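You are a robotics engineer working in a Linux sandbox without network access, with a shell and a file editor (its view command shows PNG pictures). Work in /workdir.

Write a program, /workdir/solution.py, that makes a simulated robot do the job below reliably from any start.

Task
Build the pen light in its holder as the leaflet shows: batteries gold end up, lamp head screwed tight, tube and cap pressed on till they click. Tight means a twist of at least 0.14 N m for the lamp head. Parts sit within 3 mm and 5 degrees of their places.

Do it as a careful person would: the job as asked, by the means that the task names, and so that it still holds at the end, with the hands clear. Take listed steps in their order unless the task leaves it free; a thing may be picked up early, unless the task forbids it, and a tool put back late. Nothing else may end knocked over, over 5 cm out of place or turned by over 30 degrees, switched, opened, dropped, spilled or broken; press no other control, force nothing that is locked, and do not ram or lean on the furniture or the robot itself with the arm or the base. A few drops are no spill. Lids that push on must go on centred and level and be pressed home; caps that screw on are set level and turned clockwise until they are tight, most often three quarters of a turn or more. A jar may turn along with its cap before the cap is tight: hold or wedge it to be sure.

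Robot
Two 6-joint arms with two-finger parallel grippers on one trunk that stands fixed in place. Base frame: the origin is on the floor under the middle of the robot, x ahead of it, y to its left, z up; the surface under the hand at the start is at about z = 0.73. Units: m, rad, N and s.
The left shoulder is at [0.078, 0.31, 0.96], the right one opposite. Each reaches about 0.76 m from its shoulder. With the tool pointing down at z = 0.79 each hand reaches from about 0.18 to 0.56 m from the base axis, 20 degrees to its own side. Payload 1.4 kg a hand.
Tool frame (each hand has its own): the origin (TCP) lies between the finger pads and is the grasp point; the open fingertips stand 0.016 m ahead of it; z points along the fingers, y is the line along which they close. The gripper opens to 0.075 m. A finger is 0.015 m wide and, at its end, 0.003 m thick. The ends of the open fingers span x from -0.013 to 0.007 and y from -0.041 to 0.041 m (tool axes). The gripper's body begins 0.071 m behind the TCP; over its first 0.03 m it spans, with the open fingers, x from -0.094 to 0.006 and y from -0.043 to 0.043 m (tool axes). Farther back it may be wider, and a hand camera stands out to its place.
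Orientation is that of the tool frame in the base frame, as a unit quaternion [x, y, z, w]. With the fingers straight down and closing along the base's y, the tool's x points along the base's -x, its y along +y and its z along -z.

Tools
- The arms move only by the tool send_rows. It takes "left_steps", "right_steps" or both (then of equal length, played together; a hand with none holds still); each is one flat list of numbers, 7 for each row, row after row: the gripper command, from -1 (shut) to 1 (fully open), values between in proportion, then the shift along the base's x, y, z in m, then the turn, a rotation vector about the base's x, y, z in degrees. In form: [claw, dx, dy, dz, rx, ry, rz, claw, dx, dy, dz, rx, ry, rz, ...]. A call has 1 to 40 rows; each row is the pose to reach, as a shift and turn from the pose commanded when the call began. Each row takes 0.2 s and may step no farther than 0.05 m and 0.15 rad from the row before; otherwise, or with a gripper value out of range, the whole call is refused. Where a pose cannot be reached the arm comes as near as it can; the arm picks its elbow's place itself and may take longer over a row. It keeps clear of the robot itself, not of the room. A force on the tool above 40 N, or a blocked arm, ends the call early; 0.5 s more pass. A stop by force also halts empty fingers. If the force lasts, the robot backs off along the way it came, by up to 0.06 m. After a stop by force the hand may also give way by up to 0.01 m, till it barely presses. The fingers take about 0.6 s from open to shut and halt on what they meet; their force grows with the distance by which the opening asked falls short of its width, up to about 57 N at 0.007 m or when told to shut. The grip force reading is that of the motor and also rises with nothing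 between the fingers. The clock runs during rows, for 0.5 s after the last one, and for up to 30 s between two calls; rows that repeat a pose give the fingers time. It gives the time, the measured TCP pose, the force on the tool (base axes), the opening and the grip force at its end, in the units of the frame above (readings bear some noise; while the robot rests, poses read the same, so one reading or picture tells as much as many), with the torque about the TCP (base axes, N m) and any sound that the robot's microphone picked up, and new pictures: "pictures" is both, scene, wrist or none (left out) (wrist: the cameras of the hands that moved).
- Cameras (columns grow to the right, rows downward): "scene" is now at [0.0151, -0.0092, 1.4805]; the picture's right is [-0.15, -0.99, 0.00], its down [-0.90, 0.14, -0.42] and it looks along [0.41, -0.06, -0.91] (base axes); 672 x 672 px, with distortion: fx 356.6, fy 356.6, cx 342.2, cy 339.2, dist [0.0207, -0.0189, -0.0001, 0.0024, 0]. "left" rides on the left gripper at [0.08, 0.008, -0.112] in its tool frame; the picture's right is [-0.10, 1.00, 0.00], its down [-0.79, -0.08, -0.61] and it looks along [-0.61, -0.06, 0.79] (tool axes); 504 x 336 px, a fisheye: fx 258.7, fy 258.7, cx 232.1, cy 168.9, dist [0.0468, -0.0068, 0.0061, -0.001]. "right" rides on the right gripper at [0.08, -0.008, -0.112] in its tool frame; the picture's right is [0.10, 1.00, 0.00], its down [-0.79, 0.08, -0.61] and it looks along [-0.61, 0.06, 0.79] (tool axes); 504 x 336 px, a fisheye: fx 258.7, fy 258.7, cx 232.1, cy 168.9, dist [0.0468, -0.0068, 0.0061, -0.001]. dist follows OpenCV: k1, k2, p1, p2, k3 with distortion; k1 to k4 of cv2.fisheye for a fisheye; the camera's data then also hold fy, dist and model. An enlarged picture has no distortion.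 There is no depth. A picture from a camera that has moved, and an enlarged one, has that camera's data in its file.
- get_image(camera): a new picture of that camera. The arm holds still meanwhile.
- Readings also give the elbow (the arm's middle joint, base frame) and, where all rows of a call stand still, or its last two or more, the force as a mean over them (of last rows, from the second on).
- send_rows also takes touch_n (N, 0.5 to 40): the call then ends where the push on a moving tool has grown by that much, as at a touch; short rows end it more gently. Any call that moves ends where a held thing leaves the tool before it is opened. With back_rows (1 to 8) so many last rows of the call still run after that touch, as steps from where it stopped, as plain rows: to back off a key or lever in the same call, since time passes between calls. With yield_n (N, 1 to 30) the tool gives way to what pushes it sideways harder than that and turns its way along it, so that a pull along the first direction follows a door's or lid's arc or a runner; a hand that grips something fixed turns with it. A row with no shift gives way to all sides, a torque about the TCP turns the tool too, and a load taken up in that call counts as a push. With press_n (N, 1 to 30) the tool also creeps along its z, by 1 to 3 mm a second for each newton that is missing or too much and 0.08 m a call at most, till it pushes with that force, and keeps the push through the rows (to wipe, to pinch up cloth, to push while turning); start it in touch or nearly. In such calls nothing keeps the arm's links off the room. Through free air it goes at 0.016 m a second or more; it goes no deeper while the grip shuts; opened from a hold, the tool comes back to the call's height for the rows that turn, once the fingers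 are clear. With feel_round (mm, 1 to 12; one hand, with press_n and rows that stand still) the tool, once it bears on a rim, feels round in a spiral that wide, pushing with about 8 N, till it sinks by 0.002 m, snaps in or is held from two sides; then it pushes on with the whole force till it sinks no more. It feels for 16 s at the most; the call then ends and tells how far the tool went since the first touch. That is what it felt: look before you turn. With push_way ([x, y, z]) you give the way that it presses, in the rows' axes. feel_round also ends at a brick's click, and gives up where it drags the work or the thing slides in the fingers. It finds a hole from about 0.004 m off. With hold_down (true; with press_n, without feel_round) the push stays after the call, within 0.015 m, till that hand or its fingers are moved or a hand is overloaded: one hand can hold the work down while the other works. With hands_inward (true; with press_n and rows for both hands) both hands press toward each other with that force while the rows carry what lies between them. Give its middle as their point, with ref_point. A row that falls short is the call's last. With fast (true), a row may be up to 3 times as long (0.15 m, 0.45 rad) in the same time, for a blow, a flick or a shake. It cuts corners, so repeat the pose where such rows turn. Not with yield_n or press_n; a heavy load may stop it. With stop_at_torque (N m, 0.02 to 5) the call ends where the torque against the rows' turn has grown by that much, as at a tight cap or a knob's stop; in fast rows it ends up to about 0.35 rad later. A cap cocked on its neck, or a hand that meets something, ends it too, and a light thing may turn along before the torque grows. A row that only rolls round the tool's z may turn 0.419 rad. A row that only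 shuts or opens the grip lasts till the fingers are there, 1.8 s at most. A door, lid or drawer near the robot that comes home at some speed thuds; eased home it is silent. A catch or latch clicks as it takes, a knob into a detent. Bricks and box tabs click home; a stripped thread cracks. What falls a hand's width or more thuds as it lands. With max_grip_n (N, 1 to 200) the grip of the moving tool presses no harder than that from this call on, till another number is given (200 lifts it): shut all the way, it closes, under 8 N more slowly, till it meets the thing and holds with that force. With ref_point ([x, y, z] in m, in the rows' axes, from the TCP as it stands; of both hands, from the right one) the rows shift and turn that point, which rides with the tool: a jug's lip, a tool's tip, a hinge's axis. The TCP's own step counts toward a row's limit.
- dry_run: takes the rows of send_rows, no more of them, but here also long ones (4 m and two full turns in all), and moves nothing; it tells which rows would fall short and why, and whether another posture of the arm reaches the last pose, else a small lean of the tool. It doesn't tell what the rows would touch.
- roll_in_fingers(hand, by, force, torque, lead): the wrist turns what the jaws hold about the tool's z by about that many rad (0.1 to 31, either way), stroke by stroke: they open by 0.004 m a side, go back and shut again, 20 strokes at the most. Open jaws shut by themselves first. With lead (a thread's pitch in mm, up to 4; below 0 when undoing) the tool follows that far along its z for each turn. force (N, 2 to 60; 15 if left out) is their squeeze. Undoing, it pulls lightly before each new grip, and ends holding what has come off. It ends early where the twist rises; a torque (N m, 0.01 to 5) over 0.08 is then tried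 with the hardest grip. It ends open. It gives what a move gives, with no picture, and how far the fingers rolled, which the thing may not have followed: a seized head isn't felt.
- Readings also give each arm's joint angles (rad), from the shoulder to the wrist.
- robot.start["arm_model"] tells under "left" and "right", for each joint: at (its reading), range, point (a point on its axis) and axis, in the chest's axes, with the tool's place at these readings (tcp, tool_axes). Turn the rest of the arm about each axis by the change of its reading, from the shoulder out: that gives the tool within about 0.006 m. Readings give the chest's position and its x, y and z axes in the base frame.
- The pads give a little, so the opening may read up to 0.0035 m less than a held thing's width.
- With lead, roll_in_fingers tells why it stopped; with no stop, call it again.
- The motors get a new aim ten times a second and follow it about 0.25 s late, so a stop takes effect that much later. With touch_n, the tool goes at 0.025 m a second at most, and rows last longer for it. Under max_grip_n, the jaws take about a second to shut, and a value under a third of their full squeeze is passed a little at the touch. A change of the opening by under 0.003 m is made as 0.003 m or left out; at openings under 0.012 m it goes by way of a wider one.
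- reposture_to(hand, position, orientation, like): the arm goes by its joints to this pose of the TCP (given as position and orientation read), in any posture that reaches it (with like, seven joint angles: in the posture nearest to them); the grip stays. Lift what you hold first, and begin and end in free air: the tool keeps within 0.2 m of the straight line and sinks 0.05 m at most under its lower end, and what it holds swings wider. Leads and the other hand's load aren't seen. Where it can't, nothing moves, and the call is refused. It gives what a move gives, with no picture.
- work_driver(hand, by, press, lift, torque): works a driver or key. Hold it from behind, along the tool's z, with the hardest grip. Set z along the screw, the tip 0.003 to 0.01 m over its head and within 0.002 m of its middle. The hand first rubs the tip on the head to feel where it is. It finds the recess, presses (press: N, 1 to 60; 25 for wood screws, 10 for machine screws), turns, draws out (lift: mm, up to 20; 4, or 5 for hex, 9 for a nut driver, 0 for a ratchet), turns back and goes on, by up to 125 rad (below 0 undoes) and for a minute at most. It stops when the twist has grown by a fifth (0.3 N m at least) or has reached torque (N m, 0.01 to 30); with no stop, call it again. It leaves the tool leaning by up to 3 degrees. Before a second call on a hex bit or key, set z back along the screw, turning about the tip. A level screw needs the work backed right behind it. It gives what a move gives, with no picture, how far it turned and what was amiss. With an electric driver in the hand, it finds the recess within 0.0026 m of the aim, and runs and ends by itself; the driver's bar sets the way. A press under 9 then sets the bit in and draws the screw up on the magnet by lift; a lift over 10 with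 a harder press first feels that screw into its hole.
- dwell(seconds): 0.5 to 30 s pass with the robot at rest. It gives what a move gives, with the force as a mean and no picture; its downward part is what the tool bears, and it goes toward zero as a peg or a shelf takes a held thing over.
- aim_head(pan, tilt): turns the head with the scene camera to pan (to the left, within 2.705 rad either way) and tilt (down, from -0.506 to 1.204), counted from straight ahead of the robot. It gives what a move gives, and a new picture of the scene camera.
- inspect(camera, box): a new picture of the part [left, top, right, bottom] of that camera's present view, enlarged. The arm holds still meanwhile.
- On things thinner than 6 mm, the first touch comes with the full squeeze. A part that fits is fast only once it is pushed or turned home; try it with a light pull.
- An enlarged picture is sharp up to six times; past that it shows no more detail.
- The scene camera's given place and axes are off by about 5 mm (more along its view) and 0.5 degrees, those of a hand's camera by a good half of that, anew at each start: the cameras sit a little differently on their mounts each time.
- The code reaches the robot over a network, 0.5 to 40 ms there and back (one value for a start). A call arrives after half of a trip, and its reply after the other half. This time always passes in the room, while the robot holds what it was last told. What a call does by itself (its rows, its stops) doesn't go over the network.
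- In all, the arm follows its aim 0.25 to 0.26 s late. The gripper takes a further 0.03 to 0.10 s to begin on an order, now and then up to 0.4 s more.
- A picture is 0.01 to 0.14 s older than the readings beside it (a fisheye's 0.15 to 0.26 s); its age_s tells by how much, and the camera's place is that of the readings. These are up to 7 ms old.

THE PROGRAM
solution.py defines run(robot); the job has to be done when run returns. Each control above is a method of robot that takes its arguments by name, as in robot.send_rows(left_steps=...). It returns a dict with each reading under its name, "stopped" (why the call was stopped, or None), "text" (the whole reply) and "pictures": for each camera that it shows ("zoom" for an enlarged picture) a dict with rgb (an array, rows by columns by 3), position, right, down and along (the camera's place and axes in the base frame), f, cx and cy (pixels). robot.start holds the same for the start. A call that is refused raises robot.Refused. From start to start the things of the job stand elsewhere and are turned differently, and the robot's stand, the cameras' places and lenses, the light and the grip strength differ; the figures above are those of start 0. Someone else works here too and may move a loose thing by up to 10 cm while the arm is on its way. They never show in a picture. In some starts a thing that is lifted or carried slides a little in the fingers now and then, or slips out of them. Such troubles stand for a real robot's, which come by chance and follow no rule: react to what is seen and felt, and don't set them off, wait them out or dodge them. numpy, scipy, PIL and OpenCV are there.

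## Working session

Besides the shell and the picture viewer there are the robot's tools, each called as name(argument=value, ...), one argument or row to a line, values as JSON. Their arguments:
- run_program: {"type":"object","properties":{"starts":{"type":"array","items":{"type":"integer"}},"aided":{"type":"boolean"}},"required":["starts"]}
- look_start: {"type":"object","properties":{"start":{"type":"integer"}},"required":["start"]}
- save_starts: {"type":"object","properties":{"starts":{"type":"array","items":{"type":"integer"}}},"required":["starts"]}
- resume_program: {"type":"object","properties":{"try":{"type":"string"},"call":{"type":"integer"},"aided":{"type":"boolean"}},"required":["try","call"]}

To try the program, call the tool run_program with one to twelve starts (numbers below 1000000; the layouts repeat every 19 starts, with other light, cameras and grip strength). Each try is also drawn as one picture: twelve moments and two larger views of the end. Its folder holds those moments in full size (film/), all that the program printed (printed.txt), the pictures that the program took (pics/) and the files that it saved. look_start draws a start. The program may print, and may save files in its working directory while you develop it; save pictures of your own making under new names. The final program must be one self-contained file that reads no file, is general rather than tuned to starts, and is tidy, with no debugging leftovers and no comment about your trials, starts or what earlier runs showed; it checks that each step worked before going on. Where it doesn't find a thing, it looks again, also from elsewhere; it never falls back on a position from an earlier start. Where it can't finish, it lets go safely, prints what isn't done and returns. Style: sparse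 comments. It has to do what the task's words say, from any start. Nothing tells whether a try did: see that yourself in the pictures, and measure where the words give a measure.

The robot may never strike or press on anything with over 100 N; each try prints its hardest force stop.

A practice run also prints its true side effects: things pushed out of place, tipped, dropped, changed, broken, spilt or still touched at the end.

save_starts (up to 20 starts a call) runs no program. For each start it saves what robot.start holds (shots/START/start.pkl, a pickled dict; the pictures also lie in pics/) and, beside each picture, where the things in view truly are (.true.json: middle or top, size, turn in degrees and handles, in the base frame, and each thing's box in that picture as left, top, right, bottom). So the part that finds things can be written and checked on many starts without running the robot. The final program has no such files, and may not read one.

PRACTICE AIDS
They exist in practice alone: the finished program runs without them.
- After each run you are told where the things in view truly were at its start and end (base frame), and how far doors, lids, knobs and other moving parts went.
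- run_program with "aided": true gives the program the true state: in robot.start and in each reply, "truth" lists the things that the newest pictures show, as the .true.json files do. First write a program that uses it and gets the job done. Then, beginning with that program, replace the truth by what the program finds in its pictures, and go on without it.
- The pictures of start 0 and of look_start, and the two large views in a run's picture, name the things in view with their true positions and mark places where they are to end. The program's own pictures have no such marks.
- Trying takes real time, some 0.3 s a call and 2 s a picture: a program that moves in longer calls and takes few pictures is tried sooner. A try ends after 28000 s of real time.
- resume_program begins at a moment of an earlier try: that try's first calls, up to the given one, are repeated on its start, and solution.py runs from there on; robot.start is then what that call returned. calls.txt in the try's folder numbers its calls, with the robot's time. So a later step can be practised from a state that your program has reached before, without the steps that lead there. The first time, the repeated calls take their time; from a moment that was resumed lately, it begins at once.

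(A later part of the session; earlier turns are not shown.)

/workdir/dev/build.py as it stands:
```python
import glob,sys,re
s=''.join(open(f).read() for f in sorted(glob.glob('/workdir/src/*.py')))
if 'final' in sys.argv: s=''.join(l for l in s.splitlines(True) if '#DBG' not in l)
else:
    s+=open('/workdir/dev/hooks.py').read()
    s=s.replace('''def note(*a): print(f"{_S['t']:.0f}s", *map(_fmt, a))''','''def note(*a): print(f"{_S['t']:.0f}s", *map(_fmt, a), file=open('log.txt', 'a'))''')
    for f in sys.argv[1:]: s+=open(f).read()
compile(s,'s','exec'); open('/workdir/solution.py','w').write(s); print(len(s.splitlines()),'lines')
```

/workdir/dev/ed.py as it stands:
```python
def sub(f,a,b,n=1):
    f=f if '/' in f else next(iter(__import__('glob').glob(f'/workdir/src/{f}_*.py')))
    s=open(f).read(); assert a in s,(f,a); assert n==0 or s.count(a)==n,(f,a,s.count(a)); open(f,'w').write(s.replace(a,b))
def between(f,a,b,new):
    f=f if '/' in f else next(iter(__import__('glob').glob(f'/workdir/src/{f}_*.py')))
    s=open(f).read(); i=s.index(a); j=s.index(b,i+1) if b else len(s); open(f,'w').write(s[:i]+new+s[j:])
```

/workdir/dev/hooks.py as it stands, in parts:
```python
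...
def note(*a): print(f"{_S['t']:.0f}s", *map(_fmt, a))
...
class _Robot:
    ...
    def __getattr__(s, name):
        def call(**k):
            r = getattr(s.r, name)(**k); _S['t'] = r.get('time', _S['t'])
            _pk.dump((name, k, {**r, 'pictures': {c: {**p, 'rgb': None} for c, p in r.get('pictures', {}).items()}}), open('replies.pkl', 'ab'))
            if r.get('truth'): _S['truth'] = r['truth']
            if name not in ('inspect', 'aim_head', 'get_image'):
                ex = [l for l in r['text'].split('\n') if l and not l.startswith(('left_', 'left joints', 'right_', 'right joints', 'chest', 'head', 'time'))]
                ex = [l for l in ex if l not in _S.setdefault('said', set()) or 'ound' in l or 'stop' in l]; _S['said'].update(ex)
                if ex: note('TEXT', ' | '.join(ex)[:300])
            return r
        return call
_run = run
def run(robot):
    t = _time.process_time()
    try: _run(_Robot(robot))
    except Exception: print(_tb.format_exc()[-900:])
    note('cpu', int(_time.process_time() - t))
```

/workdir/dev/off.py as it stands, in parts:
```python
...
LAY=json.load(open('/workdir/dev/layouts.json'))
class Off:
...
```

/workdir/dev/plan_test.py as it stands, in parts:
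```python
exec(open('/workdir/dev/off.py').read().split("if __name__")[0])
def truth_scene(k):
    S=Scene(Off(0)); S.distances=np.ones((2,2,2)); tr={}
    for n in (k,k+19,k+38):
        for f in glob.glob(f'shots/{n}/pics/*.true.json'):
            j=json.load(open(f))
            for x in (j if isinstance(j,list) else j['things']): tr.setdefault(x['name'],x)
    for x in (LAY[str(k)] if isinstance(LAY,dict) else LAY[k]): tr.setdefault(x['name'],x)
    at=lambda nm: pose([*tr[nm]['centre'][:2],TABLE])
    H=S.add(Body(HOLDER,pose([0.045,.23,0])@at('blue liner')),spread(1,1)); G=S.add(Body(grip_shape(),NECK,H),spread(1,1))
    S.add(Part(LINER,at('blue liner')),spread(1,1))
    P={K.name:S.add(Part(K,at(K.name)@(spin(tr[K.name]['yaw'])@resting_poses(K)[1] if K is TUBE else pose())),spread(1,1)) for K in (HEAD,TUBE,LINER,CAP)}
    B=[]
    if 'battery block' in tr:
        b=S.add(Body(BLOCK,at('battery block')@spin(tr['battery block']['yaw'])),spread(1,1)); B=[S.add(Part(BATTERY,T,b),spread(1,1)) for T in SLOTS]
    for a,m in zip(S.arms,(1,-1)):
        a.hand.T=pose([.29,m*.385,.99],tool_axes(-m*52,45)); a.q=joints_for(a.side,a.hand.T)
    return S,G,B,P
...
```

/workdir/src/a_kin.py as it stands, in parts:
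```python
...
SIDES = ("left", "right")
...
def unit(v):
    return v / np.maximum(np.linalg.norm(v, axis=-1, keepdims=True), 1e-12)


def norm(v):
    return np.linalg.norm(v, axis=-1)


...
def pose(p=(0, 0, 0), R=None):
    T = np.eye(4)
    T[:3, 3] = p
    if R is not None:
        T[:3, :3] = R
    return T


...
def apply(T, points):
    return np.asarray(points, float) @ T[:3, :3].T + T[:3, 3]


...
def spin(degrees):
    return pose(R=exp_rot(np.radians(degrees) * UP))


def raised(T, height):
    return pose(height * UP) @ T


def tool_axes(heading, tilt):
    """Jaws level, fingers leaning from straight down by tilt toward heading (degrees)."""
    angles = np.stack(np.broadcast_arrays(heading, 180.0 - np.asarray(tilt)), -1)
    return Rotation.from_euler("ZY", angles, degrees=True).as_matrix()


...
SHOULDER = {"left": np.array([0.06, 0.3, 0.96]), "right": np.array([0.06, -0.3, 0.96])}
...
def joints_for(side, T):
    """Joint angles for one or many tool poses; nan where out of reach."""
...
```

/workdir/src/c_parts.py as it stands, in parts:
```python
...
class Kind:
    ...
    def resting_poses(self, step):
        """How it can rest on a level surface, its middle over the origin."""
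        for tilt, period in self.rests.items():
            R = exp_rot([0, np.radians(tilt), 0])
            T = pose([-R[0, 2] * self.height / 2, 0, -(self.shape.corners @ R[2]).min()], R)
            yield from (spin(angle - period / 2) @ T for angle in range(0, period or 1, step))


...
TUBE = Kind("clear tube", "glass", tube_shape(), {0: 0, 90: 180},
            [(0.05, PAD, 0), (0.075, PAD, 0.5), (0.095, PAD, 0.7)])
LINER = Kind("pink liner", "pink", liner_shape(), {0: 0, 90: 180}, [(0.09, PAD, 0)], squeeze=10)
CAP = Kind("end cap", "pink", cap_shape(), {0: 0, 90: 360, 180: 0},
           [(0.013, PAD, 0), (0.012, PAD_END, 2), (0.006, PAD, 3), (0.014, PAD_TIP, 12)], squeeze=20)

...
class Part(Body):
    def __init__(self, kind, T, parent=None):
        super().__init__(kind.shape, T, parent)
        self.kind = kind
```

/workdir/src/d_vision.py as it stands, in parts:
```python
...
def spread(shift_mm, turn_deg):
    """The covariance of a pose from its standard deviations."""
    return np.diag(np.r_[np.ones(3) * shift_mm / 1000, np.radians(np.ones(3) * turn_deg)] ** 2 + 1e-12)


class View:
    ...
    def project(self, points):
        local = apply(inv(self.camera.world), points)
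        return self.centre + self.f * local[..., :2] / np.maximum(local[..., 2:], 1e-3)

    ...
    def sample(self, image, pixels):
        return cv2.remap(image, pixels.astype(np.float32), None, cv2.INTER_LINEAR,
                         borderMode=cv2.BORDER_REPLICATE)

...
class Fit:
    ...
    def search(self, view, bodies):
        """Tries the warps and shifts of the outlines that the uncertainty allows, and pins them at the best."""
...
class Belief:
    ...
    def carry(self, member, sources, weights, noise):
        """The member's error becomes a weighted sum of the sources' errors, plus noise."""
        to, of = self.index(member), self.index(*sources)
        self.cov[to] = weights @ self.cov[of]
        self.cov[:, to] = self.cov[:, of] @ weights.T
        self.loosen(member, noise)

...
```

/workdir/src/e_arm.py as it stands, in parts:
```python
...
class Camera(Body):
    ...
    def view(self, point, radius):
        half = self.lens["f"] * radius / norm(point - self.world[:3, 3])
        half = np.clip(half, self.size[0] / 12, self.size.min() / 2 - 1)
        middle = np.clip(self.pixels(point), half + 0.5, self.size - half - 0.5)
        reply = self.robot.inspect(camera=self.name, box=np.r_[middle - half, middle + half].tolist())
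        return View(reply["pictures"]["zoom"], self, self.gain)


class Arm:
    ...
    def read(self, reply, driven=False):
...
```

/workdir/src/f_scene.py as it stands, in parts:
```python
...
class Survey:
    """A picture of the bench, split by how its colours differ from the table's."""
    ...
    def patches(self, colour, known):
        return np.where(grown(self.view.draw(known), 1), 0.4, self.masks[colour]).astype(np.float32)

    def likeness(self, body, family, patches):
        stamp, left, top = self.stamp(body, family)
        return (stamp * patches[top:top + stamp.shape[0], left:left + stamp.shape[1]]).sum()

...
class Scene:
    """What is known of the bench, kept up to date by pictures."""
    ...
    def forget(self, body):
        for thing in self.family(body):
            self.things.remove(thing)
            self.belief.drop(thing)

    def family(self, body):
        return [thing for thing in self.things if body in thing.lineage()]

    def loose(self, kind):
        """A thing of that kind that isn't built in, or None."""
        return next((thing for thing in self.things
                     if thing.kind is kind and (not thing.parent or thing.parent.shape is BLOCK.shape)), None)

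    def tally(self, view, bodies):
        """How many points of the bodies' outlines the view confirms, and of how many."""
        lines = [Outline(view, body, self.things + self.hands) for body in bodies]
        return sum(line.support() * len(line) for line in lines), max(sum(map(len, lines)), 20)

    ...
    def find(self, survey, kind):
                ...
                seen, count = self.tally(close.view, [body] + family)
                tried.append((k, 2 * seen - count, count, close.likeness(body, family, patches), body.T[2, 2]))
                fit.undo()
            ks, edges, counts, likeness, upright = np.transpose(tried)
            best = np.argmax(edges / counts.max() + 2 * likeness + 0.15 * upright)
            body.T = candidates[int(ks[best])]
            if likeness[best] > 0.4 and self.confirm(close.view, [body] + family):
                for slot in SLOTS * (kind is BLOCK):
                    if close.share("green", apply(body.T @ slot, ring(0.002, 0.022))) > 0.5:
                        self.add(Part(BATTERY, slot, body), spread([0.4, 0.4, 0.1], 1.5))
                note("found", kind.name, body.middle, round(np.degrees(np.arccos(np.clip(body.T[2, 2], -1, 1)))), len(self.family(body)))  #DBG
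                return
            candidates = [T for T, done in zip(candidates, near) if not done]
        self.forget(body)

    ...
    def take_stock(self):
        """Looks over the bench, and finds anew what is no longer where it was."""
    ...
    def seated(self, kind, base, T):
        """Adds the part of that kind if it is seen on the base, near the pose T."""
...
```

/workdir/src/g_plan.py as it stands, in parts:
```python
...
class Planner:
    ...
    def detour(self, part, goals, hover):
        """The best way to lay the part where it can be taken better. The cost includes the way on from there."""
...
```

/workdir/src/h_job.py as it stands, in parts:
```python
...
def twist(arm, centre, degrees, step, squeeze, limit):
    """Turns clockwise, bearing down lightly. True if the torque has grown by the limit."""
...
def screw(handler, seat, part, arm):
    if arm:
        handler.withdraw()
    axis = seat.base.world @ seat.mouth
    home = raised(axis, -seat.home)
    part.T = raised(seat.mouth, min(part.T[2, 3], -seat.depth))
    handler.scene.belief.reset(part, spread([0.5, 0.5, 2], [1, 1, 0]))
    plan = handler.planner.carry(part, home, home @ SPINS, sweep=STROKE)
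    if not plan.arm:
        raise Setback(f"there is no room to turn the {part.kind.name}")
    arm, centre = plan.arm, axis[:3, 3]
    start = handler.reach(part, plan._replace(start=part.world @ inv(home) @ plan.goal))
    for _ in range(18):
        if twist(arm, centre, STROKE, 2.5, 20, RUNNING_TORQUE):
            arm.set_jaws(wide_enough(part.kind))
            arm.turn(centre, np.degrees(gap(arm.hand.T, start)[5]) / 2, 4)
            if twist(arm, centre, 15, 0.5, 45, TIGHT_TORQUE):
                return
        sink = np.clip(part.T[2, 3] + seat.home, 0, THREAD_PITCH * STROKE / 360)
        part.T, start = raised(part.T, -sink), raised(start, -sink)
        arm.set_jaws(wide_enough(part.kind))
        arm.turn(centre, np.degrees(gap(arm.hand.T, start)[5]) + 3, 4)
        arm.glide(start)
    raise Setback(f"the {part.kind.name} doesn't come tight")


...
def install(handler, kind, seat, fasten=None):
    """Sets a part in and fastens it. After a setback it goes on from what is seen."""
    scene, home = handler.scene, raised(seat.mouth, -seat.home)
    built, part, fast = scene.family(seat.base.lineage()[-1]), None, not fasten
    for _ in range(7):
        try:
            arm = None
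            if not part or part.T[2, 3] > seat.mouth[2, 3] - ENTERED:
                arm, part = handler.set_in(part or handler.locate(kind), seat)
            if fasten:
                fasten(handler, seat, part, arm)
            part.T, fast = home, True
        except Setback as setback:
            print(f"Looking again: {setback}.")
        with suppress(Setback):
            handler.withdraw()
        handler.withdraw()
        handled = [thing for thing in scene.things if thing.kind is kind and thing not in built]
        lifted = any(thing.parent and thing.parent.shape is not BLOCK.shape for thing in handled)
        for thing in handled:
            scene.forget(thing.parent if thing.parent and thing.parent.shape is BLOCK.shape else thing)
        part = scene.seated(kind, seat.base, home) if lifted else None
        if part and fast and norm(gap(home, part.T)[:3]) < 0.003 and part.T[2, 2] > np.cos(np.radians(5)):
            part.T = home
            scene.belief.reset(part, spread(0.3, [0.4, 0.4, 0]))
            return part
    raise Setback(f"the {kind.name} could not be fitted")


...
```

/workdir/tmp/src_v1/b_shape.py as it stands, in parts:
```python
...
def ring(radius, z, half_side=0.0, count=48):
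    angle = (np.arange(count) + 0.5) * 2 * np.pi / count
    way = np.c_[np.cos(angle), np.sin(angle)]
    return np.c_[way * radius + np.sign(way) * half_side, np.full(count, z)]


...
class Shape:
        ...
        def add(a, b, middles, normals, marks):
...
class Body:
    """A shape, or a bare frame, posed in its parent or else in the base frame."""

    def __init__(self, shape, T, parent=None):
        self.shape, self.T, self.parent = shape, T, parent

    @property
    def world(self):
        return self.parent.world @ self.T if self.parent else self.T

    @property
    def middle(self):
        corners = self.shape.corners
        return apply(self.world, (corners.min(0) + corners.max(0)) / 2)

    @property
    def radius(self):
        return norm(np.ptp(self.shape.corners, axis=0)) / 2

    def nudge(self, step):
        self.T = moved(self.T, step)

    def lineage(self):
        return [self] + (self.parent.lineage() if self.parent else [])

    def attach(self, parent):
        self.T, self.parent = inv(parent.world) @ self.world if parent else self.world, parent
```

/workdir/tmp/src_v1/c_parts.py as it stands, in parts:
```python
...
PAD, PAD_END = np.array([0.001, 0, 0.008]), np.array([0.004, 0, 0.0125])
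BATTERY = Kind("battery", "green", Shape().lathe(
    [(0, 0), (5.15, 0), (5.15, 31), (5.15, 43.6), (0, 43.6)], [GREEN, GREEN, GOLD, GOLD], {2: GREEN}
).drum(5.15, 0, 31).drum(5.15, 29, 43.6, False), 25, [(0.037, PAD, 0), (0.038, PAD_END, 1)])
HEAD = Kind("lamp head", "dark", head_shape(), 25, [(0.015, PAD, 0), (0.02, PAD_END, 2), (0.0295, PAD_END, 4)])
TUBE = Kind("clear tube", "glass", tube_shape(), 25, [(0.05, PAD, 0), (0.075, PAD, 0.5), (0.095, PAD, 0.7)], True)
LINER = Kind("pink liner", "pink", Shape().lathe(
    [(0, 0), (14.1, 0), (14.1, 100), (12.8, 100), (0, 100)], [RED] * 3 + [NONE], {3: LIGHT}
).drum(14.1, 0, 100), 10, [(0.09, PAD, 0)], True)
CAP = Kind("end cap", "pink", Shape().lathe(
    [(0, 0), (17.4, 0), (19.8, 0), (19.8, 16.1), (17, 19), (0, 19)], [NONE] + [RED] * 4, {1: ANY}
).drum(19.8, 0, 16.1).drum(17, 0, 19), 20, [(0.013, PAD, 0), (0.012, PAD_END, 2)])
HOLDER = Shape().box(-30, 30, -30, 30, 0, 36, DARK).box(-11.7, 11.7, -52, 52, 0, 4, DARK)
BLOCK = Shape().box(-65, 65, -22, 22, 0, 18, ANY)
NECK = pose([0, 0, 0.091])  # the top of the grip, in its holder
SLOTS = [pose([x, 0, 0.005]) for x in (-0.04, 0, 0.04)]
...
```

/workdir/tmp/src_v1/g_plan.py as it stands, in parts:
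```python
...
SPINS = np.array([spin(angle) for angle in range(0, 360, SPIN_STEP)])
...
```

```bash
cd /workdir && cat > tmp/e.py <<'E'
exec(open('dev/ed.py').read())
sub('b','''    """A shape, or a bare frame, posed in its parent or else in the base frame."""
''','''    """A shape, or a bare frame, posed in its parent or else in the base frame."""

    kind = None
''')
sub('c','''        self.kind = kind
''','''        self.kind = kind

    @property
    def loose(self):
        return not self.parent or self.parent.kind is BLOCK
''')
between('f','        return next((thing for thing in self.things','    def tally','''        return next((thing for thing in self.things if thing.kind is kind and thing.loose), None)

''')
between('h','        lifted = any(','        if part and fast','''        for thing in handled:
            scene.forget(thing.lineage()[-1] if thing.loose else thing)
        part = None if all(thing.loose for thing in handled) else scene.seated(kind, seat.base, home)
''')
between('dev/off.py',"if __name__",None,'''def note(*a): pass
if __name__=='__main__':
  for n in range(12):
    t=time.time(); S=Scene(Off(n)); S.arms=[]; tr={x['name']:x for x in (LAY[str(n)] if isinstance(LAY,dict) else LAY[n])}; o=[]
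    S.take_stock()
    sv=Survey(S.camera.view(BENCH_MIDDLE,.56))
    for b in S.things:
        nm=b.kind.name
        if b.parent: o.append(nm[0]); continue
        c=np.array(tr[nm]['centre']) if nm in tr else np.array(tr['peg block']['centre'])+[0,.23,.004]
        f=S.family(b); o.append(f"{nm[-4:]} {norm(b.middle-c)*1e3:.0f} {b.T[2,2]:.0f} ({sv.likeness(b,f[1:],sv.patches(b.kind.colour,[x for x in S.things if x not in f])):.1f})")
    print(n,*o,round(time.time()-t,1))
''')
between('dev/plan_test.py',"    H=S.add(Body(HOLDER",None,'''    H=S.add(Part(HOLDER,pose([0.045,.23,0])@at('blue liner')),spread(1,1)); G=S.add(Part(GRIP,NECK,H),spread(1,1))
    S.add(Part(LINER,at('blue liner')),spread(1,1))
    P={K.name:S.add(Part(K,at(K.name)@(spin(tr[K.name]['yaw']+90)@list(K.resting_poses(30))[1] if K is TUBE else pose())),spread(1,1)) for K in (HEAD,TUBE,LINER,CAP)}
    B=[]
    if 'battery block' in tr:
        b=S.add(Part(BLOCK,at('battery block')@spin(tr['battery block']['yaw'])),spread(1,1)); B=[S.add(Part(BATTERY,T,b),spread(1,1)) for T in SLOTS]
    for a,m in zip(S.arms,(1,-1)):
        a.hand.T=pose([.29,m*.385,.99],tool_axes(-m*52,45)); a.q=joints_for(a.side,a.hand.T)
    return S,G,B,P
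sh=lambda r: f"{r.arm.side[0]} {r.cost:4.1f} t{np.degrees(np.arctan2(r.grasp[0,2],-r.grasp[2,2])):4.0f} h{apply(r.grasp,PAD)[2]*1e3:3.0f}" if r.arm else '-'*17
if __name__=='__main__':
  for k in range(19):
    S,G,B,P=truth_scene(k); pl=Planner(S); o=[]; t=time.time()
    for p,z,d in [(b,0,.019) for b in B[:1]]+[(P['lamp head'],0,.006),(P['clear tube'],.02,.007),(P['pink liner'],.124,.07),(P['end cap'],.124,.011)]:
        if p.kind is HEAD: [S.forget(b) for b in B]
        goals=raised(G.world,z-d)@SPINS
        r=pl.carry(p,p.world,goals,d+.025); o.append(sh(r))
        if r.cost>4: r=pl.detour(p,goals,d+.025); o[-1]+=' => '+sh(r)+(f' up{r.goal[2,2]:.0f}' if r.arm else '')
        p.T,p.parent=raised(G.world,z-d-(.027 if p.kind in(LINER,BATTERY) else 0)),None
    print(f'{k:2}',' | '.join(o[1:]),round(time.time()-t,1))
''')
E
python3 tmp/e.py; python3 dev/off.py & python3 dev/plan_test.py > tmp/p.txt; wait; cat tmp/p.txt
```

```text
0 iner 1 1 (0.9) lder 3 1 (0.9) g lock 2 1 (0.8) b b head 3 1 (0.8) tube 4 0 (0.8)  cap 4 1 (0.9) 3.5
1 iner 5 1 (0.9) lder 4 1 (0.8) g lock 4 1 (0.9) head 3 1 (0.8) tube 4 -0 (0.8)  cap 5 1 (0.9) 4.2
2 iner 7 1 (0.9) lder 5 1 (0.8) g lock 5 1 (0.7) b b b head 6 1 (0.6) tube 5 0 (0.8)  cap 5 1 (0.9) 4.7
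3 iner 6 1 (0.8) lder 6 1 (0.8) g lock 7 1 (0.7) b b b head 7 1 (0.6) tube 7 -0 (0.7)  cap 7 1 (0.9) 4.1
4 iner 6 1 (0.9) lder 6 1 (0.8) g lock 188 1 (0.7) b b b head 6 1 (0.8) tube 6 0 (0.8)  cap 6 1 (0.9) 4.6
5 iner 8 1 (0.5) lder 8 1 (0.7) g lock 8 1 (0.7) b b b head 8 1 (0.9) tube 8 0 (0.8)  cap 8 1 (0.9) 3.1
6 iner 11 1 (0.9) lder 11 1 (0.8) g lock 8 1 (0.9) b head 10 1 (0.8) tube 10 0 (0.9)  cap 11 1 (0.9) 3.4
7 iner 11 1 (0.9) lder 10 1 (0.8) g lock 224 1 (0.7) b b b head 10 1 (0.7) tube 9 0 (0.9)  cap 10 1 (1.0) 4.3
8 iner 15 1 (0.9) lder 13 1 (0.8) g lock 13 1 (0.9) b head 13 1 (0.6) tube 12 -0 (0.8)  cap 12 1 (1.0) 3.5
9 iner 4 1 (0.7) lder 4 1 (0.8) g lock 200 1 (0.7) b b b head 4 1 (0.8) tube 4 0 (0.7)  cap 4 1 (1.0) 3.9
10 iner 7 1 (0.5) lder 7 1 (0.7) g lock 7 1 (0.7) b b b head 9 1 (0.6) tube 9 0 (0.8)  cap 7 1 (0.9) 3.4
11 iner 15 1 (0.9) lder 16 1 (0.9) g lock 15 1 (0.8) b head 16 1 (0.6) tube 15 0 (0.8)  cap 16 1 (0.9) 4.1
 0 r  0.0 t  44 h 15 | r  4.8 t -44 h 95 => l  0.0 t 124 h 50 up0 | r  0.4 t  36 h 90 | r  0.2 t  44 h 13 13.0
 1 l  0.0 t  28 h 15 | r  0.0 t  80 h 50 | r  1.3 t  48 h 90 | r  0.2 t  44 h 13 0.4
 2 l  0.0 t  36 h 15 | l  0.5 t -60 h 50 | r  1.3 t  48 h 90 | r  0.2 t  44 h 13 0.5
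 3 l  0.0 t  36 h 15 | ----------------- => l  2.5 t -52 h 95 up-0 | l  1.8 t  56 h 90 | l  0.4 t  44 h 13 57.7
 4 r  5.2 t -60 h 50 => r  1.0 t 128 h 95 up0 | r  1.0 t  44 h 90 | l  0.2 t  44 h 13 18.0
 5 r  0.0 t  32 h 15 | r  0.5 t  76 h 50 | r  1.6 t  52 h 90 | r  0.2 t  44 h 13 0.5
 6 r  0.0 t  32 h 15 | r  0.0 t  76 h 50 | r  0.6 t  40 h 90 | r  0.2 t  28 h 13 0.4
 7 r  0.0 t  80 h 50 | r  0.7 t  40 h 90 | r  0.2 t  44 h 13 0.4
 8 r  0.0 t  24 h 15 | r  0.1 t  84 h 50 | r  1.3 t  48 h 90 | r  0.2 t  32 h 13 0.4
 9 r  8.0 t -52 h 50 => r  2.0 t 132 h 75 up0 | l  0.9 t  44 h 90 | r  0.2 t  44 h 13 45.9
10 l  2.5 t  48 h 15 | r  6.8 t -56 h 95 => r  6.0 t -56 h 95 up-0 | r  0.3 t  36 h 90 | r  0.1 t  28 h 13 49.6
11 r  0.7 t  40 h 15 | r  0.0 t  80 h 50 | r  0.4 t  36 h 90 | r  0.1 t  28 h 13 0.5
12 l  0.0 t  32 h 15 | ----------------- => ----------------- | r  1.0 t  44 h 90 | r  0.2 t  32 h 13 39.1
13 l  3.0 t  48 h 15 | r  5.2 t -40 h 95 => r  4.9 t -44 h 95 up-0 | r  0.3 t  36 h 90 | r  0.2 t  28 h 13 30.1
14 ----------------- => ----------------- | r  0.0 t  80 h 50 | r  1.0 t  44 h 90 | r  0.2 t  32 h 13 30.1
15 l  0.1 t  44 h 15 | l  0.0 t  92 h 50 | r  2.5 t  64 h 90 | r  8.1 t  52 h 17 => r  3.4 t  48 h 17 up0 30.7
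16 r  0.0 t  24 h 15 | r  0.0 t  80 h 50 | r  1.1 t  44 h 90 | r  0.2 t  44 h 13 0.4
17 l  0.0 t  28 h 15 | ----------------- => ----------------- | r  1.3 t  48 h 90 | l  0.2 t  44 h 13 37.3
18 l  0.0 t  40 h 15 | r  2.3 t  72 h 50 | r  1.8 t  52 h 90 | r  0.2 t  44 h 13 1.0
```

```bash
cd /workdir && cat > tmp/t.py <<'E'
exec(open('/workdir/dev/plan_test.py').read().split("\nif __name__")[0])
for k in (0,3,4,9,10,12,13,17,18):
    S,G,B,P=truth_scene(k); t=P['clear tube']; o=[]
    for s in SIDES:
        d=(t.middle-SHOULDER[s])[:2]; o.append(f"{s[0]} d{norm(d):.2f} a{np.degrees(np.arccos(abs(unit(d)@t.T[:2,2]))):.0f}")
    near=sorted((round(norm((p.middle-t.middle)[:2]),2),p.kind.name) for p in S.things if p is not t and not p.parent and p.kind is not HEAD)[:2]
    print(k,np.round(t.middle[:2],2).tolist(),*o,[(float(a),b) for a,b in near])
ims=[]
for n in (1,6,8):
    S=Scene(Off(n)); S.arms=[]; S.take_stock(); b=S.loose(BLOCK); sv=Survey(S.camera.view(BENCH_MIDDLE,.56)); c=Survey(S.camera.view(b.middle,.16),sv.table)
    im=c.view.rgb.clip(0,255).astype(np.uint8); im2=im.copy(); im2[c.masks['green']]=(0,255,0); im2[c.masks['gold']]=(255,255,0)
    for slot in SLOTS:
        p=c.view.project(apply(b.T@slot,ring(.002,.022))); print(n,c.view.sample(c.view.rgb,p[None]).mean((0,1)),sv.table)
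        for u in p.astype(int): im2[u[1],u[0]]=(255,0,0)
    ims+=[np.hstack([im[256:416,186:486],im2[256:416,186:486]])]
from PIL import Image; Image.fromarray(np.vstack(ims)).resize((900,720)).save('tmp/a.png')
E
python3 tmp/t.py
```

```text
0 [0.61, 0.01] l d0.62 a10 r d0.63 a67 [(0.17, 'battery block'), (0.17, 'holder')]
3 [0.66, 0.06] l d0.64 a51 r d0.70 a76 [(0.1, 'holder'), (0.16, 'battery block')]
4 [0.65, -0.24] l d0.80 a48 r d0.60 a0 [(0.17, 'pink liner'), (0.22, 'holder')]
9 [0.65, -0.05] l d0.68 a54 r d0.64 a0 [(0.08, 'pink liner'), (0.15, 'holder')]
10 [0.66, -0.08] l d0.71 a56 r d0.63 a3 [(0.14, 'holder'), (0.19, 'pink liner')]
12 [0.66, 0.15] l d0.62 a89 r d0.75 a38 [(0.17, 'battery block'), (0.23, 'end cap')]
13 [0.63, -0.22] l d0.77 a70 r d0.57 a19 [(0.11, 'holder'), (0.15, 'pink liner')]
17 [0.67, 0.17] l d0.62 a89 r d0.77 a40 [(0.21, 'battery block'), (0.21, 'holder')]
18 [0.62, -0.12] l d0.71 a49 r d0.59 a77 [(0.09, 'pink liner'), (0.15, 'holder')]
1 [73.2 65.3 24.4] [[160.3 148.4 110.1]]
1 [74.6 66.3 25.6] [[160.3 148.4 110.1]]
1 [69.  62.7 23.7] [[160.3 148.4 110.1]]
6 [68.7 68.4 27.5] [[159.9 144.3 105.3]]
6 [64.4 60.9 23. ] [[159.9 144.3 105.3]]
6 [57.8 54.8 19.7] [[159.9 144.3 105.3]]
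8 [67.3 61.2 21.7] [[153.8 141.3 104.9]]
8 [62.4 58.3 20.8] [[153.8 141.3 104.9]]
8 [57.1 55.6 19.6] [[153.8 141.3 104.9]]
```

View /workdir/tmp/a.png

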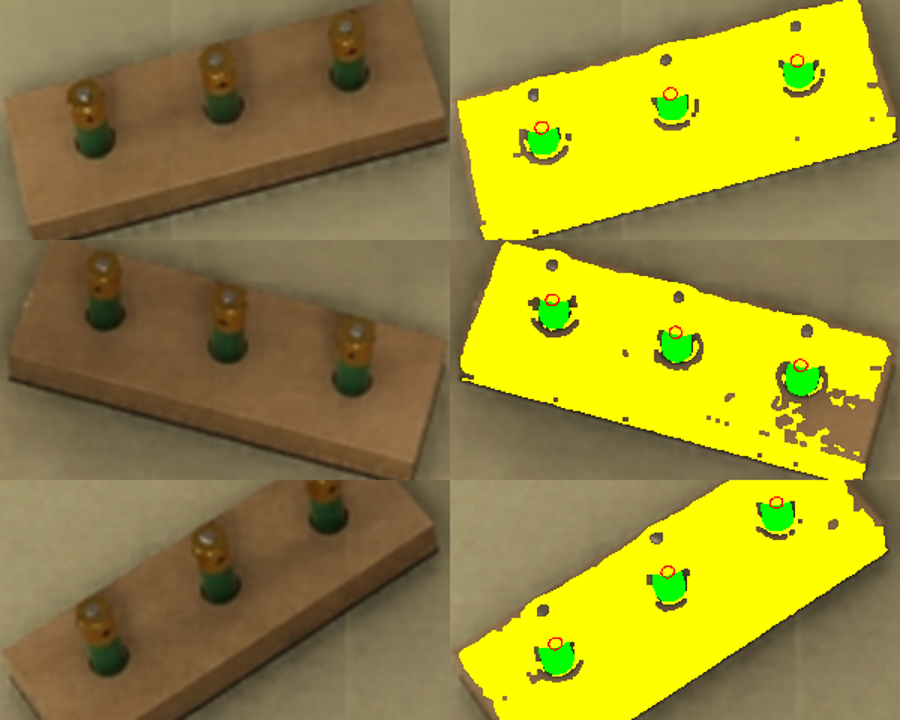

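```bash
cd /workdir && cat > tmp/e.py <<'E'
exec(open('dev/ed.py').read())
sub('f','ring(0.002, 0.022))) > 0.5','ring(0.002, 0.014))) > 0.3')
sub('c','(0.095, PAD, 0.7)])','(0.095, PAD, 0.7), (0.06, PAD_END, 3), (0.1, PAD_END, 4)])')
sub('c','[(0.09, PAD, 0)], squeeze=10','[(0.09, PAD, 0), (0.09, PAD_END, 3)], 10')
sub('c','squeeze=20)','20)')
sub('dev/plan_test.py','for k in range(19):','for k in map(int,sys.argv[1:]):')
E
python3 tmp/e.py; export OMP_NUM_THREADS=1; nproc; python3 dev/off.py | grep -c "b b b" & for k in "12 3" "17 10" "14 13"; do python3 dev/plan_test.py $k & done; wait
```

```text
1
12
14 ----------------- => ----------------- | r  0.0 t  80 h 50 | r  1.0 t  44 h 90 | r  0.2 t  32 h 13 79.9
13 l  3.0 t  48 h 15 | r  5.2 t -44 h101 => r  2.2 t -44 h101 up-0 | r  0.3 t  36 h 90 | r  0.2 t  28 h 13 83.5
12 l  0.0 t  32 h 15 | l  4.5 t  92 h 63 => l  2.0 t -88 h 57 up-0 | r  1.0 t  44 h 90 | r  0.2 t  32 h 13 127.8
 3 l  0.0 t  36 h 15 | l 14.6 t -52 h 60 => l  1.2 t -60 h100 up-0 | l  1.8 t  56 h 90 | l  0.4 t  44 h 13 86.7
17 l  0.0 t  28 h 15 | l  5.1 t  92 h 63 => l  2.3 t -88 h 57 up-0 | r  1.3 t  48 h 90 | l  0.2 t  44 h 13 120.1
10 l  2.5 t  48 h 15 | r  6.8 t -56 h 95 => r  4.1 t -56 h100 up-0 | r  0.3 t  36 h 90 | r  0.1 t  28 h 13 104.5
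```

```bash
cd /workdir && cat > dev/mock_extra.py <<'E'
_r=G['Handler'].reach
def _reach(self,part,plan): G['_S']['w']=1.9*part.kind.radius; return _r(self,part,plan)
G['Handler'].reach=_reach
_sh=G['Survey'].share; G['Survey'].share=lambda s,c,p: 1.0 if c=='gold' else _sh(s,c,p)
_sr=m.send_rows; cnt={'t':0,'n':0}
def sr(**k):
    r=_sr(**k); cnt['n']+=1
    import inspect as _i
    fs=[f.function for f in _i.stack(0)]
    if 'stop_at_torque' in k:
        cnt['t']+=1
        if cnt['t']>2: r['stopped']='torque'
    if 'press' in fs: r['text']='heard: snap'
    if 'set_in' in fs and 'travel' in fs and 'fetch' not in fs:
        cnt['s']=cnt.get('s',0)+1
        if cnt['s']==4: r['stopped']='the held thing left the tool'
        if cnt['s']==5: r['stopped']='blocked'
    return r
m.send_rows=sr
_ins=m.inspect
G['Scene'].confirm=lambda self,view,*g,**k: c(self,view,*g,**k) if view.camera.name=='scene' and len(g)==1 else True
E
python3 dev/build.py && python3 dev/mock.py 1; grep -E "PLAN|seated|twist" tmp/mock/log.txt | cut -c1-100
```

```text
1639 lines
419s seated True [0.0 0.0 99.5] [0.0 0.0]
419s cpu 17
Looking again: the lamp head slipped out of the fingers.
Looking again: the right arm: blocked.
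The pen light is built.
9s PLAN battery right 0.0 32 [539, 1, 802] -
50s seated True [7.5 0.0 -40.0] [0.0 0.0]
50s PLAN battery right 0.0 28 [528, 8, 802] -
90s seated True [-3.7 6.5 -40.0] [0.0 0.0]
90s PLAN battery right 0.0 28 [529, -5, 802] -
130s seated True [-3.8 -6.5 -40.0] [0.0 0.0]
130s PLAN lamp head left 0.0 28 [533, 1, 815] -
159s seated True [0.0 0.0 -12.0] [0.0 0.0]
180s twist 20 -0.02 35.9mm [-9.0 6.7 -13.1]
198s twist 20 -0.02 35.9mm [-8.8 6.7 -12.9]
215s twist 20 -0.02 35.9mm [-8.8 6.7 -12.9]
229s twist 45 -0.02 35.9mm [-20.9 9.5 -28.5]
240s seated True [0.0 0.0 -12.0] [0.0 0.0]
240s PLAN clear tube right 0.6 -64 [533, 1, 834] -
287s PLAN clear tube right 0.5 -60 [534, 1, 834] -
336s seated True [0.0 0.0 23.5] [0.0 0.0]
336s PLAN pink liner right 1.3 48 [535, 1, 875] -
376s seated True [0.0 0.0 8.0] [0.0 0.0]
376s PLAN end cap right 0.2 44 [535, 1, 934] -
419s seated True [0.0 0.0 99.5] [0.0 0.0]
```

```bash
cd /workdir && cat > tmp/e.py <<'E'
exec(open('dev/ed.py').read())
between('h','    for _ in range(18):','        sink = np.clip','''    snug = False
    for _ in range(22):
        if snug and twist(arm, centre, 15, 0.5, 45, TIGHT_TORQUE):
            return
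        snug = not snug and twist(arm, centre, STROKE, 2.5, 20, RUNNING_TORQUE)
''')
sub('dev/hooks.py',"or 'ound' in l or 'stop' in l]","or 'heard' in l or 'stop' in l]")
sub('dev/hooks.py',"_run = run\n","""_run = run
_print = print
def print(*a, **k):
    _print(*a, **k)
    if 'file' not in k: note('PRINT', *a)
""")
E
python3 tmp/e.py; python3 dev/build.py && python3 dev/mock.py 1
```

```text
1642 lines
423s PRINT The pen light is built.
423s cpu 17
Looking again: the lamp head slipped out of the fingers.
Looking again: the right arm: blocked.
The pen light is built.
```

run_program(
  starts=[0,1,3,12],
)

```text
start 0: the program ran to its end; ended at 1 s after 2 calls; force stops 0; side effects: none; picture: runs/024_start0/film.png
truly, at the start (base frame, m): slim battery middle [0.447, 0.026, 0.757], turned -97.0 degrees; slim battery middle [0.443, -0.014, 0.757], turned -97.0 degrees; slim battery middle [0.438, -0.054, 0.757], turned -97.0 degrees; pink liner middle [0.33, -0.195, 0.78], turned -147.0 degrees; lamp head middle [0.513, 0.167, 0.748], turned -172.0 degrees; clear tube middle [0.607, 0.007, 0.747], turned 142.0 degrees; end cap middle [0.674, -0.224, 0.739], turned -150.0 degrees; battery block middle [0.443, -0.014, 0.739], turned -97.0 degrees; pen light grip middle [0.535, -0.15, 0.777], turned -90.0 degrees; blue liner middle [0.49, -0.38, 0.79], turned -90.0 degrees; small parcel middle [0.555, 0.32, 0.76], turned -6.0 degrees; peg block middle [0.535, -0.38, 0.744], turned -90.0 degrees
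truly, at the end (base frame, m): slim battery middle [0.447, 0.026, 0.757], turned -97.0 degrees; slim battery middle [0.443, -0.014, 0.757], turned -97.0 degrees; slim battery middle [0.438, -0.054, 0.757], turned -97.0 degrees; pink liner middle [0.33, -0.195, 0.78], turned -147.0 degrees; lamp head middle [0.513, 0.167, 0.748], turned -172.0 degrees; clear tube middle [0.607, 0.007, 0.747], turned 142.0 degrees; end cap middle [0.674, -0.224, 0.739], turned -150.0 degrees; battery block middle [0.443, -0.014, 0.739], turned -97.0 degrees; pen light grip middle [0.535, -0.15, 0.777], turned -90.0 degrees; blue liner middle [0.49, -0.38, 0.79], turned -90.0 degrees; small parcel middle [0.555, 0.32, 0.76], turned -6.0 degrees; peg block middle [0.535, -0.38, 0.744], turned -90.0 degrees
Traceback (most recent call last):
  File "solution.py", line 1640, in run
    try: _run(_Robot(robot))
         ~~~~^^^^^^^^^^^^^^^
  File "solution.py", line 1559, in run
    grip = handler.scene.family(handler.prepare())[1]
                                ~~~~~~~~~~~~~~~^^
  File "solution.py", line 1287, in prepare
    scene.confirm(arm.camera.view(apply(arm.hand.T, [0, 0, -0.015]), 0.07), arm.fingers, need=0.3)
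    ~~~~~~~~~~~~~^^^^^^^^^^^^^^^^^^^^^^^^^^^^^^^^^^^^^^^^^^^^^^^^^^^^^^^^^^^^^^^^^^^^^^^^^^^^^^^^^
  File "solution.py", line 1617, in _c
    note(f"   v{_S['n']} {view.camera.name[0]} {a.kind.name[-4:] if hasattr(a, 'kind') else ''}", *[f"{a / n:.2f}/{n}" for a, n in snap['t']], snap['d'], '*' * (snap['n'] - 1), "" if ok else "REJECTED")
                                                ^^^^^^^^^^^
AttributeError: 'NoneType' object has no attribute 'name'

start 1: the program ran to its end; ended at 1 s after 2 calls; force stops 0; side effects: none; picture: runs/024_start1/film.png
truly, at the start (base frame, m): slim battery middle [0.383, 0.116, 0.757], turned -73.0 degrees; slim battery middle [0.394, 0.077, 0.757], turned -73.0 degrees; slim battery middle [0.406, 0.039, 0.757], turned -73.0 degrees; pink liner middle [0.563, -0.323, 0.78], turned 175.0 degrees; lamp head middle [0.523, 0.13, 0.748], turned -32.0 degrees; clear tube middle [0.548, -0.12, 0.747], turned -70.0 degrees; end cap middle [0.399, -0.115, 0.739], turned -66.0 degrees; battery block middle [0.394, 0.077, 0.739], turned -73.0 degrees; blue liner middle [0.49, -0.23, 0.79], turned -90.0 degrees; small parcel middle [0.575, -0.48, 0.76], turned 7.0 degrees; pen light grip middle [0.535, 0.0, 0.777], turned -90.0 degrees; peg block middle [0.535, -0.23, 0.744], turned -90.0 degrees
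truly, at the end (base frame, m): slim battery middle [0.383, 0.116, 0.757], turned -73.0 degrees; slim battery middle [0.394, 0.077, 0.757], turned -73.0 degrees; slim battery middle [0.406, 0.039, 0.757], turned -73.0 degrees; pink liner middle [0.563, -0.323, 0.78], turned 175.0 degrees; lamp head middle [0.523, 0.13, 0.748], turned -32.0 degrees; clear tube middle [0.548, -0.12, 0.747], turned -70.0 degrees; end cap middle [0.399, -0.115, 0.739], turned -66.0 degrees; battery block middle [0.394, 0.077, 0.739], turned -73.0 degrees; blue liner middle [0.49, -0.23, 0.79], turned -90.0 degrees; small parcel middle [0.575, -0.48, 0.76], turned 7.0 degrees; pen light grip middle [0.535, 0.0, 0.777], turned -90.0 degrees; peg block middle [0.535, -0.23, 0.744], turned -90.0 degrees
Traceback (most recent call last):
  File "solution.py", line 1640, in run
    try: _run(_Robot(robot))
         ~~~~^^^^^^^^^^^^^^^
  File "solution.py", line 1559, in run
    grip = handler.scene.family(handler.prepare())[1]
                                ~~~~~~~~~~~~~~~^^
  File "solution.py", line 1287, in prepare
    scene.confirm(arm.camera.view(apply(arm.hand.T, [0, 0, -0.015]), 0.07), arm.fingers, need=0.3)
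    ~~~~~~~~~~~~~^^^^^^^^^^^^^^^^^^^^^^^^^^^^^^^^^^^^^^^^^^^^^^^^^^^^^^^^^^^^^^^^^^^^^^^^^^^^^^^^^
  File "solution.py", line 1617, in _c
    note(f"   v{_S['n']} {view.camera.name[0]} {a.kind.name[-4:] if hasattr(a, 'kind') else ''}", *[f"{a / n:.2f}/{n}" for a, n in snap['t']], snap['d'], '*' * (snap['n'] - 1), "" if ok else "REJECTED")
                                                ^^^^^^^^^^^
AttributeError: 'NoneType' object has no attribute 'name'

start 3: the program ran to its end; ended at 1 s after 2 calls; force stops 0; side effects: none; picture: runs/024_start3/film.png
truly, at the start (base frame, m): slim battery middle [0.572, 0.236, 0.757], turned -89.0 degrees; slim battery middle [0.573, 0.196, 0.757], turned -89.0 degrees; slim battery middle [0.573, 0.156, 0.757], turned -89.0 degrees; pink liner middle [0.479, -0.014, 0.78], turned -27.0 degrees; lamp head middle [0.503, 0.329, 0.748], turned 38.0 degrees; clear tube middle [0.657, 0.064, 0.747], turned -73.0 degrees; end cap middle [0.474, 0.166, 0.739], turned -147.0 degrees; blue liner middle [0.54, -0.23, 0.79], turned -90.0 degrees; small parcel middle [0.625, -0.48, 0.76], turned 7.0 degrees; peg block middle [0.585, -0.23, 0.744], turned -90.0 degrees; battery block middle [0.573, 0.196, 0.739], turned -89.0 degrees
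truly, at the end (base frame, m): slim battery middle [0.572, 0.236, 0.757], turned -89.0 degrees; slim battery middle [0.573, 0.196, 0.757], turned -89.0 degrees; slim battery middle [0.573, 0.156, 0.757], turned -89.0 degrees; pink liner middle [0.479, -0.014, 0.78], turned -27.0 degrees; lamp head middle [0.503, 0.329, 0.748], turned 38.0 degrees; clear tube middle [0.657, 0.064, 0.747], turned -73.0 degrees; end cap middle [0.474, 0.166, 0.739], turned -147.0 degrees; blue liner middle [0.54, -0.23, 0.79], turned -90.0 degrees; small parcel middle [0.625, -0.48, 0.76], turned 7.0 degrees; peg block middle [0.585, -0.23, 0.744], turned -90.0 degrees; battery block middle [0.573, 0.196, 0.739], turned -89.0 degrees
Traceback (most recent call last):
  File "solution.py", line 1640, in run
    try: _run(_Robot(robot))
         ~~~~^^^^^^^^^^^^^^^
  File "solution.py", line 1559, in run
    grip = handler.scene.family(handler.prepare())[1]
                                ~~~~~~~~~~~~~~~^^
  File "solution.py", line 1287, in prepare
    scene.confirm(arm.camera.view(apply(arm.hand.T, [0, 0, -0.015]), 0.07), arm.fingers, need=0.3)
    ~~~~~~~~~~~~~^^^^^^^^^^^^^^^^^^^^^^^^^^^^^^^^^^^^^^^^^^^^^^^^^^^^^^^^^^^^^^^^^^^^^^^^^^^^^^^^^
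  File "solution.py", line 1617, in _c
    note(f"   v{_S['n']} {view.camera.name[0]} {a.kind.name[-4:] if hasattr(a, 'kind') else ''}", *[f"{a / n:.2f}/{n}" for a, n in snap['t']], snap['d'], '*' * (snap['n'] - 1), "" if ok else "REJECTED")
                                                ^^^^^^^^^^^
AttributeError: 'NoneType' object has no attribute 'name'

start 12: the program ran to its end; ended at 1 s after 2 calls; force stops 0; side effects: none; picture: runs/024_start12/film.png
truly, at the start (base frame, m): slim battery middle [0.496, 0.13, 0.757], turned -86.0 degrees; slim battery middle [0.499, 0.09, 0.757], turned -86.0 degrees; slim battery middle [0.501, 0.05, 0.757], turned -86.0 degrees; pink liner middle [0.569, -0.167, 0.78], turned 65.0 degrees; lamp head middle [0.37, 0.162, 0.748], turned -135.0 degrees; clear tube middle [0.661, 0.148, 0.747], turned -105.0 degrees; end cap middle [0.436, 0.086, 0.739], turned 87.0 degrees; battery block middle [0.499, 0.09, 0.739], turned -86.0 degrees; pen light grip middle [0.535, -0.05, 0.777], turned -90.0 degrees; blue liner middle [0.49, -0.28, 0.79], turned -90.0 degrees; small parcel middle [0.555, 0.42, 0.76], turned -6.0 degrees; peg block middle [0.535, -0.28, 0.744], turned -90.0 degrees
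truly, at the end (base frame, m): slim battery middle [0.496, 0.13, 0.757], turned -86.0 degrees; slim battery middle [0.499, 0.09, 0.757], turned -86.0 degrees; slim battery middle [0.501, 0.05, 0.757], turned -86.0 degrees; pink liner middle [0.569, -0.167, 0.78], turned 65.0 degrees; lamp head middle [0.37, 0.162, 0.748], turned -135.0 degrees; clear tube middle [0.661, 0.148, 0.747], turned -105.0 degrees; end cap middle [0.436, 0.086, 0.739], turned 87.0 degrees; battery block middle [0.499, 0.09, 0.739], turned -86.0 degrees; pen light grip middle [0.535, -0.05, 0.777], turned -90.0 degrees; blue liner middle [0.49, -0.28, 0.79], turned -90.0 degrees; small parcel middle [0.555, 0.42, 0.76], turned -6.0 degrees; peg block middle [0.535, -0.28, 0.744], turned -90.0 degrees
Traceback (most recent call last):
  File "solution.py", line 1640, in run
    try: _run(_Robot(robot))
         ~~~~^^^^^^^^^^^^^^^
  File "solution.py", line 1559, in run
    grip = handler.scene.family(handler.prepare())[1]
                                ~~~~~~~~~~~~~~~^^
  File "solution.py", line 1287, in prepare
    scene.confirm(arm.camera.view(apply(arm.hand.T, [0, 0, -0.015]), 0.07), arm.fingers, need=0.3)
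    ~~~~~~~~~~~~~^^^^^^^^^^^^^^^^^^^^^^^^^^^^^^^^^^^^^^^^^^^^^^^^^^^^^^^^^^^^^^^^^^^^^^^^^^^^^^^^^
  File "solution.py", line 1617, in _c
    note(f"   v{_S['n']} {view.camera.name[0]} {a.kind.name[-4:] if hasattr(a, 'kind') else ''}", *[f"{a / n:.2f}/{n}" for a, n in snap['t']], snap['d'], '*' * (snap['n'] - 1), "" if ok else "REJECTED")
                                                ^^^^^^^^^^^
AttributeError: 'NoneType' object has no attribute 'name'
```

```bash
cd /workdir && sed -i "s/if hasattr(a, 'kind') else/if a.kind else/" dev/hooks.py && cat > dev/s <<'E'
#!/usr/bin/env python3
# s [RUN] : compact story of each start of the newest (or given) run
import glob,sys,re
ds=sorted(glob.glob('/workdir/runs/*_start*')); r=sys.argv[1] if len(sys.argv)>1 else ds[-1].split('/')[-1][:3]
for d in [d for d in ds if f'/{r}' in d]:
    o=[]; m=0; tw=0; pf=None
    for l in open(d+'/log.txt'):
        w=l.split()
        if len(w)<2: continue
        k=w[1]
        if k=='miss': m+=1; continue
        if k[0]=='v' and k[1:].isdigit():
            if 'REJ' in l: o.append('!'+k+w[2])
            continue
        if k=='PLAN': o.append('\n  '+w[0]+' '+re.sub(r' \[.*?\]| -$','',' '.join(w[2:])).replace('left','L').replace('right','R').replace('battery','bat').replace('lamp ','').replace('clear ','').replace('pink ','').replace('end ','')+':')
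        elif k=='width': o.append(f'm{m} w{w[2][:-2]}'); m=0
        elif k=='depth': o.append((f'm{m} ' if m else '')+'d'+w[2].replace('mm','')); m=0
        elif k=='twist':
            tw+=1
            if w[2]!='20': o.append(f'tw{tw}:{last}>{w[3]}'); m=0
            last=w[3]
        elif k=='pressed': pf=w[2]
        elif k=='gold': o.append('g'+'/'.join(re.findall(r'\d\.\d+',l)).replace('0.','.').replace('1.0','1').replace('.0/','0/'))
        elif k=='seated':
            if pf: o.append('F'+pf); pf=None
            if w[2]!='True' or not o[-1].startswith('g'): o.append(('ok' if w[2]=='True' else 'NOT')+' '.join(w[3:6]))
        elif k=='PRINT': o.append('<'+' '.join(w[2:]).replace('Looking again: ','')[:90]+'>')
        elif k=='TEXT' and not re.search('snap|torque|left the tool|Torques|grip is|max_grip',l): o.append('{'+' '.join(w[2:])[:70]+'}')
        elif k=='cpu': o.append(w[0])
    print(d.split('/')[-1],*o)
E
chmod +x dev/s; python3 dev/build.py
```

```text
1642 lines
```

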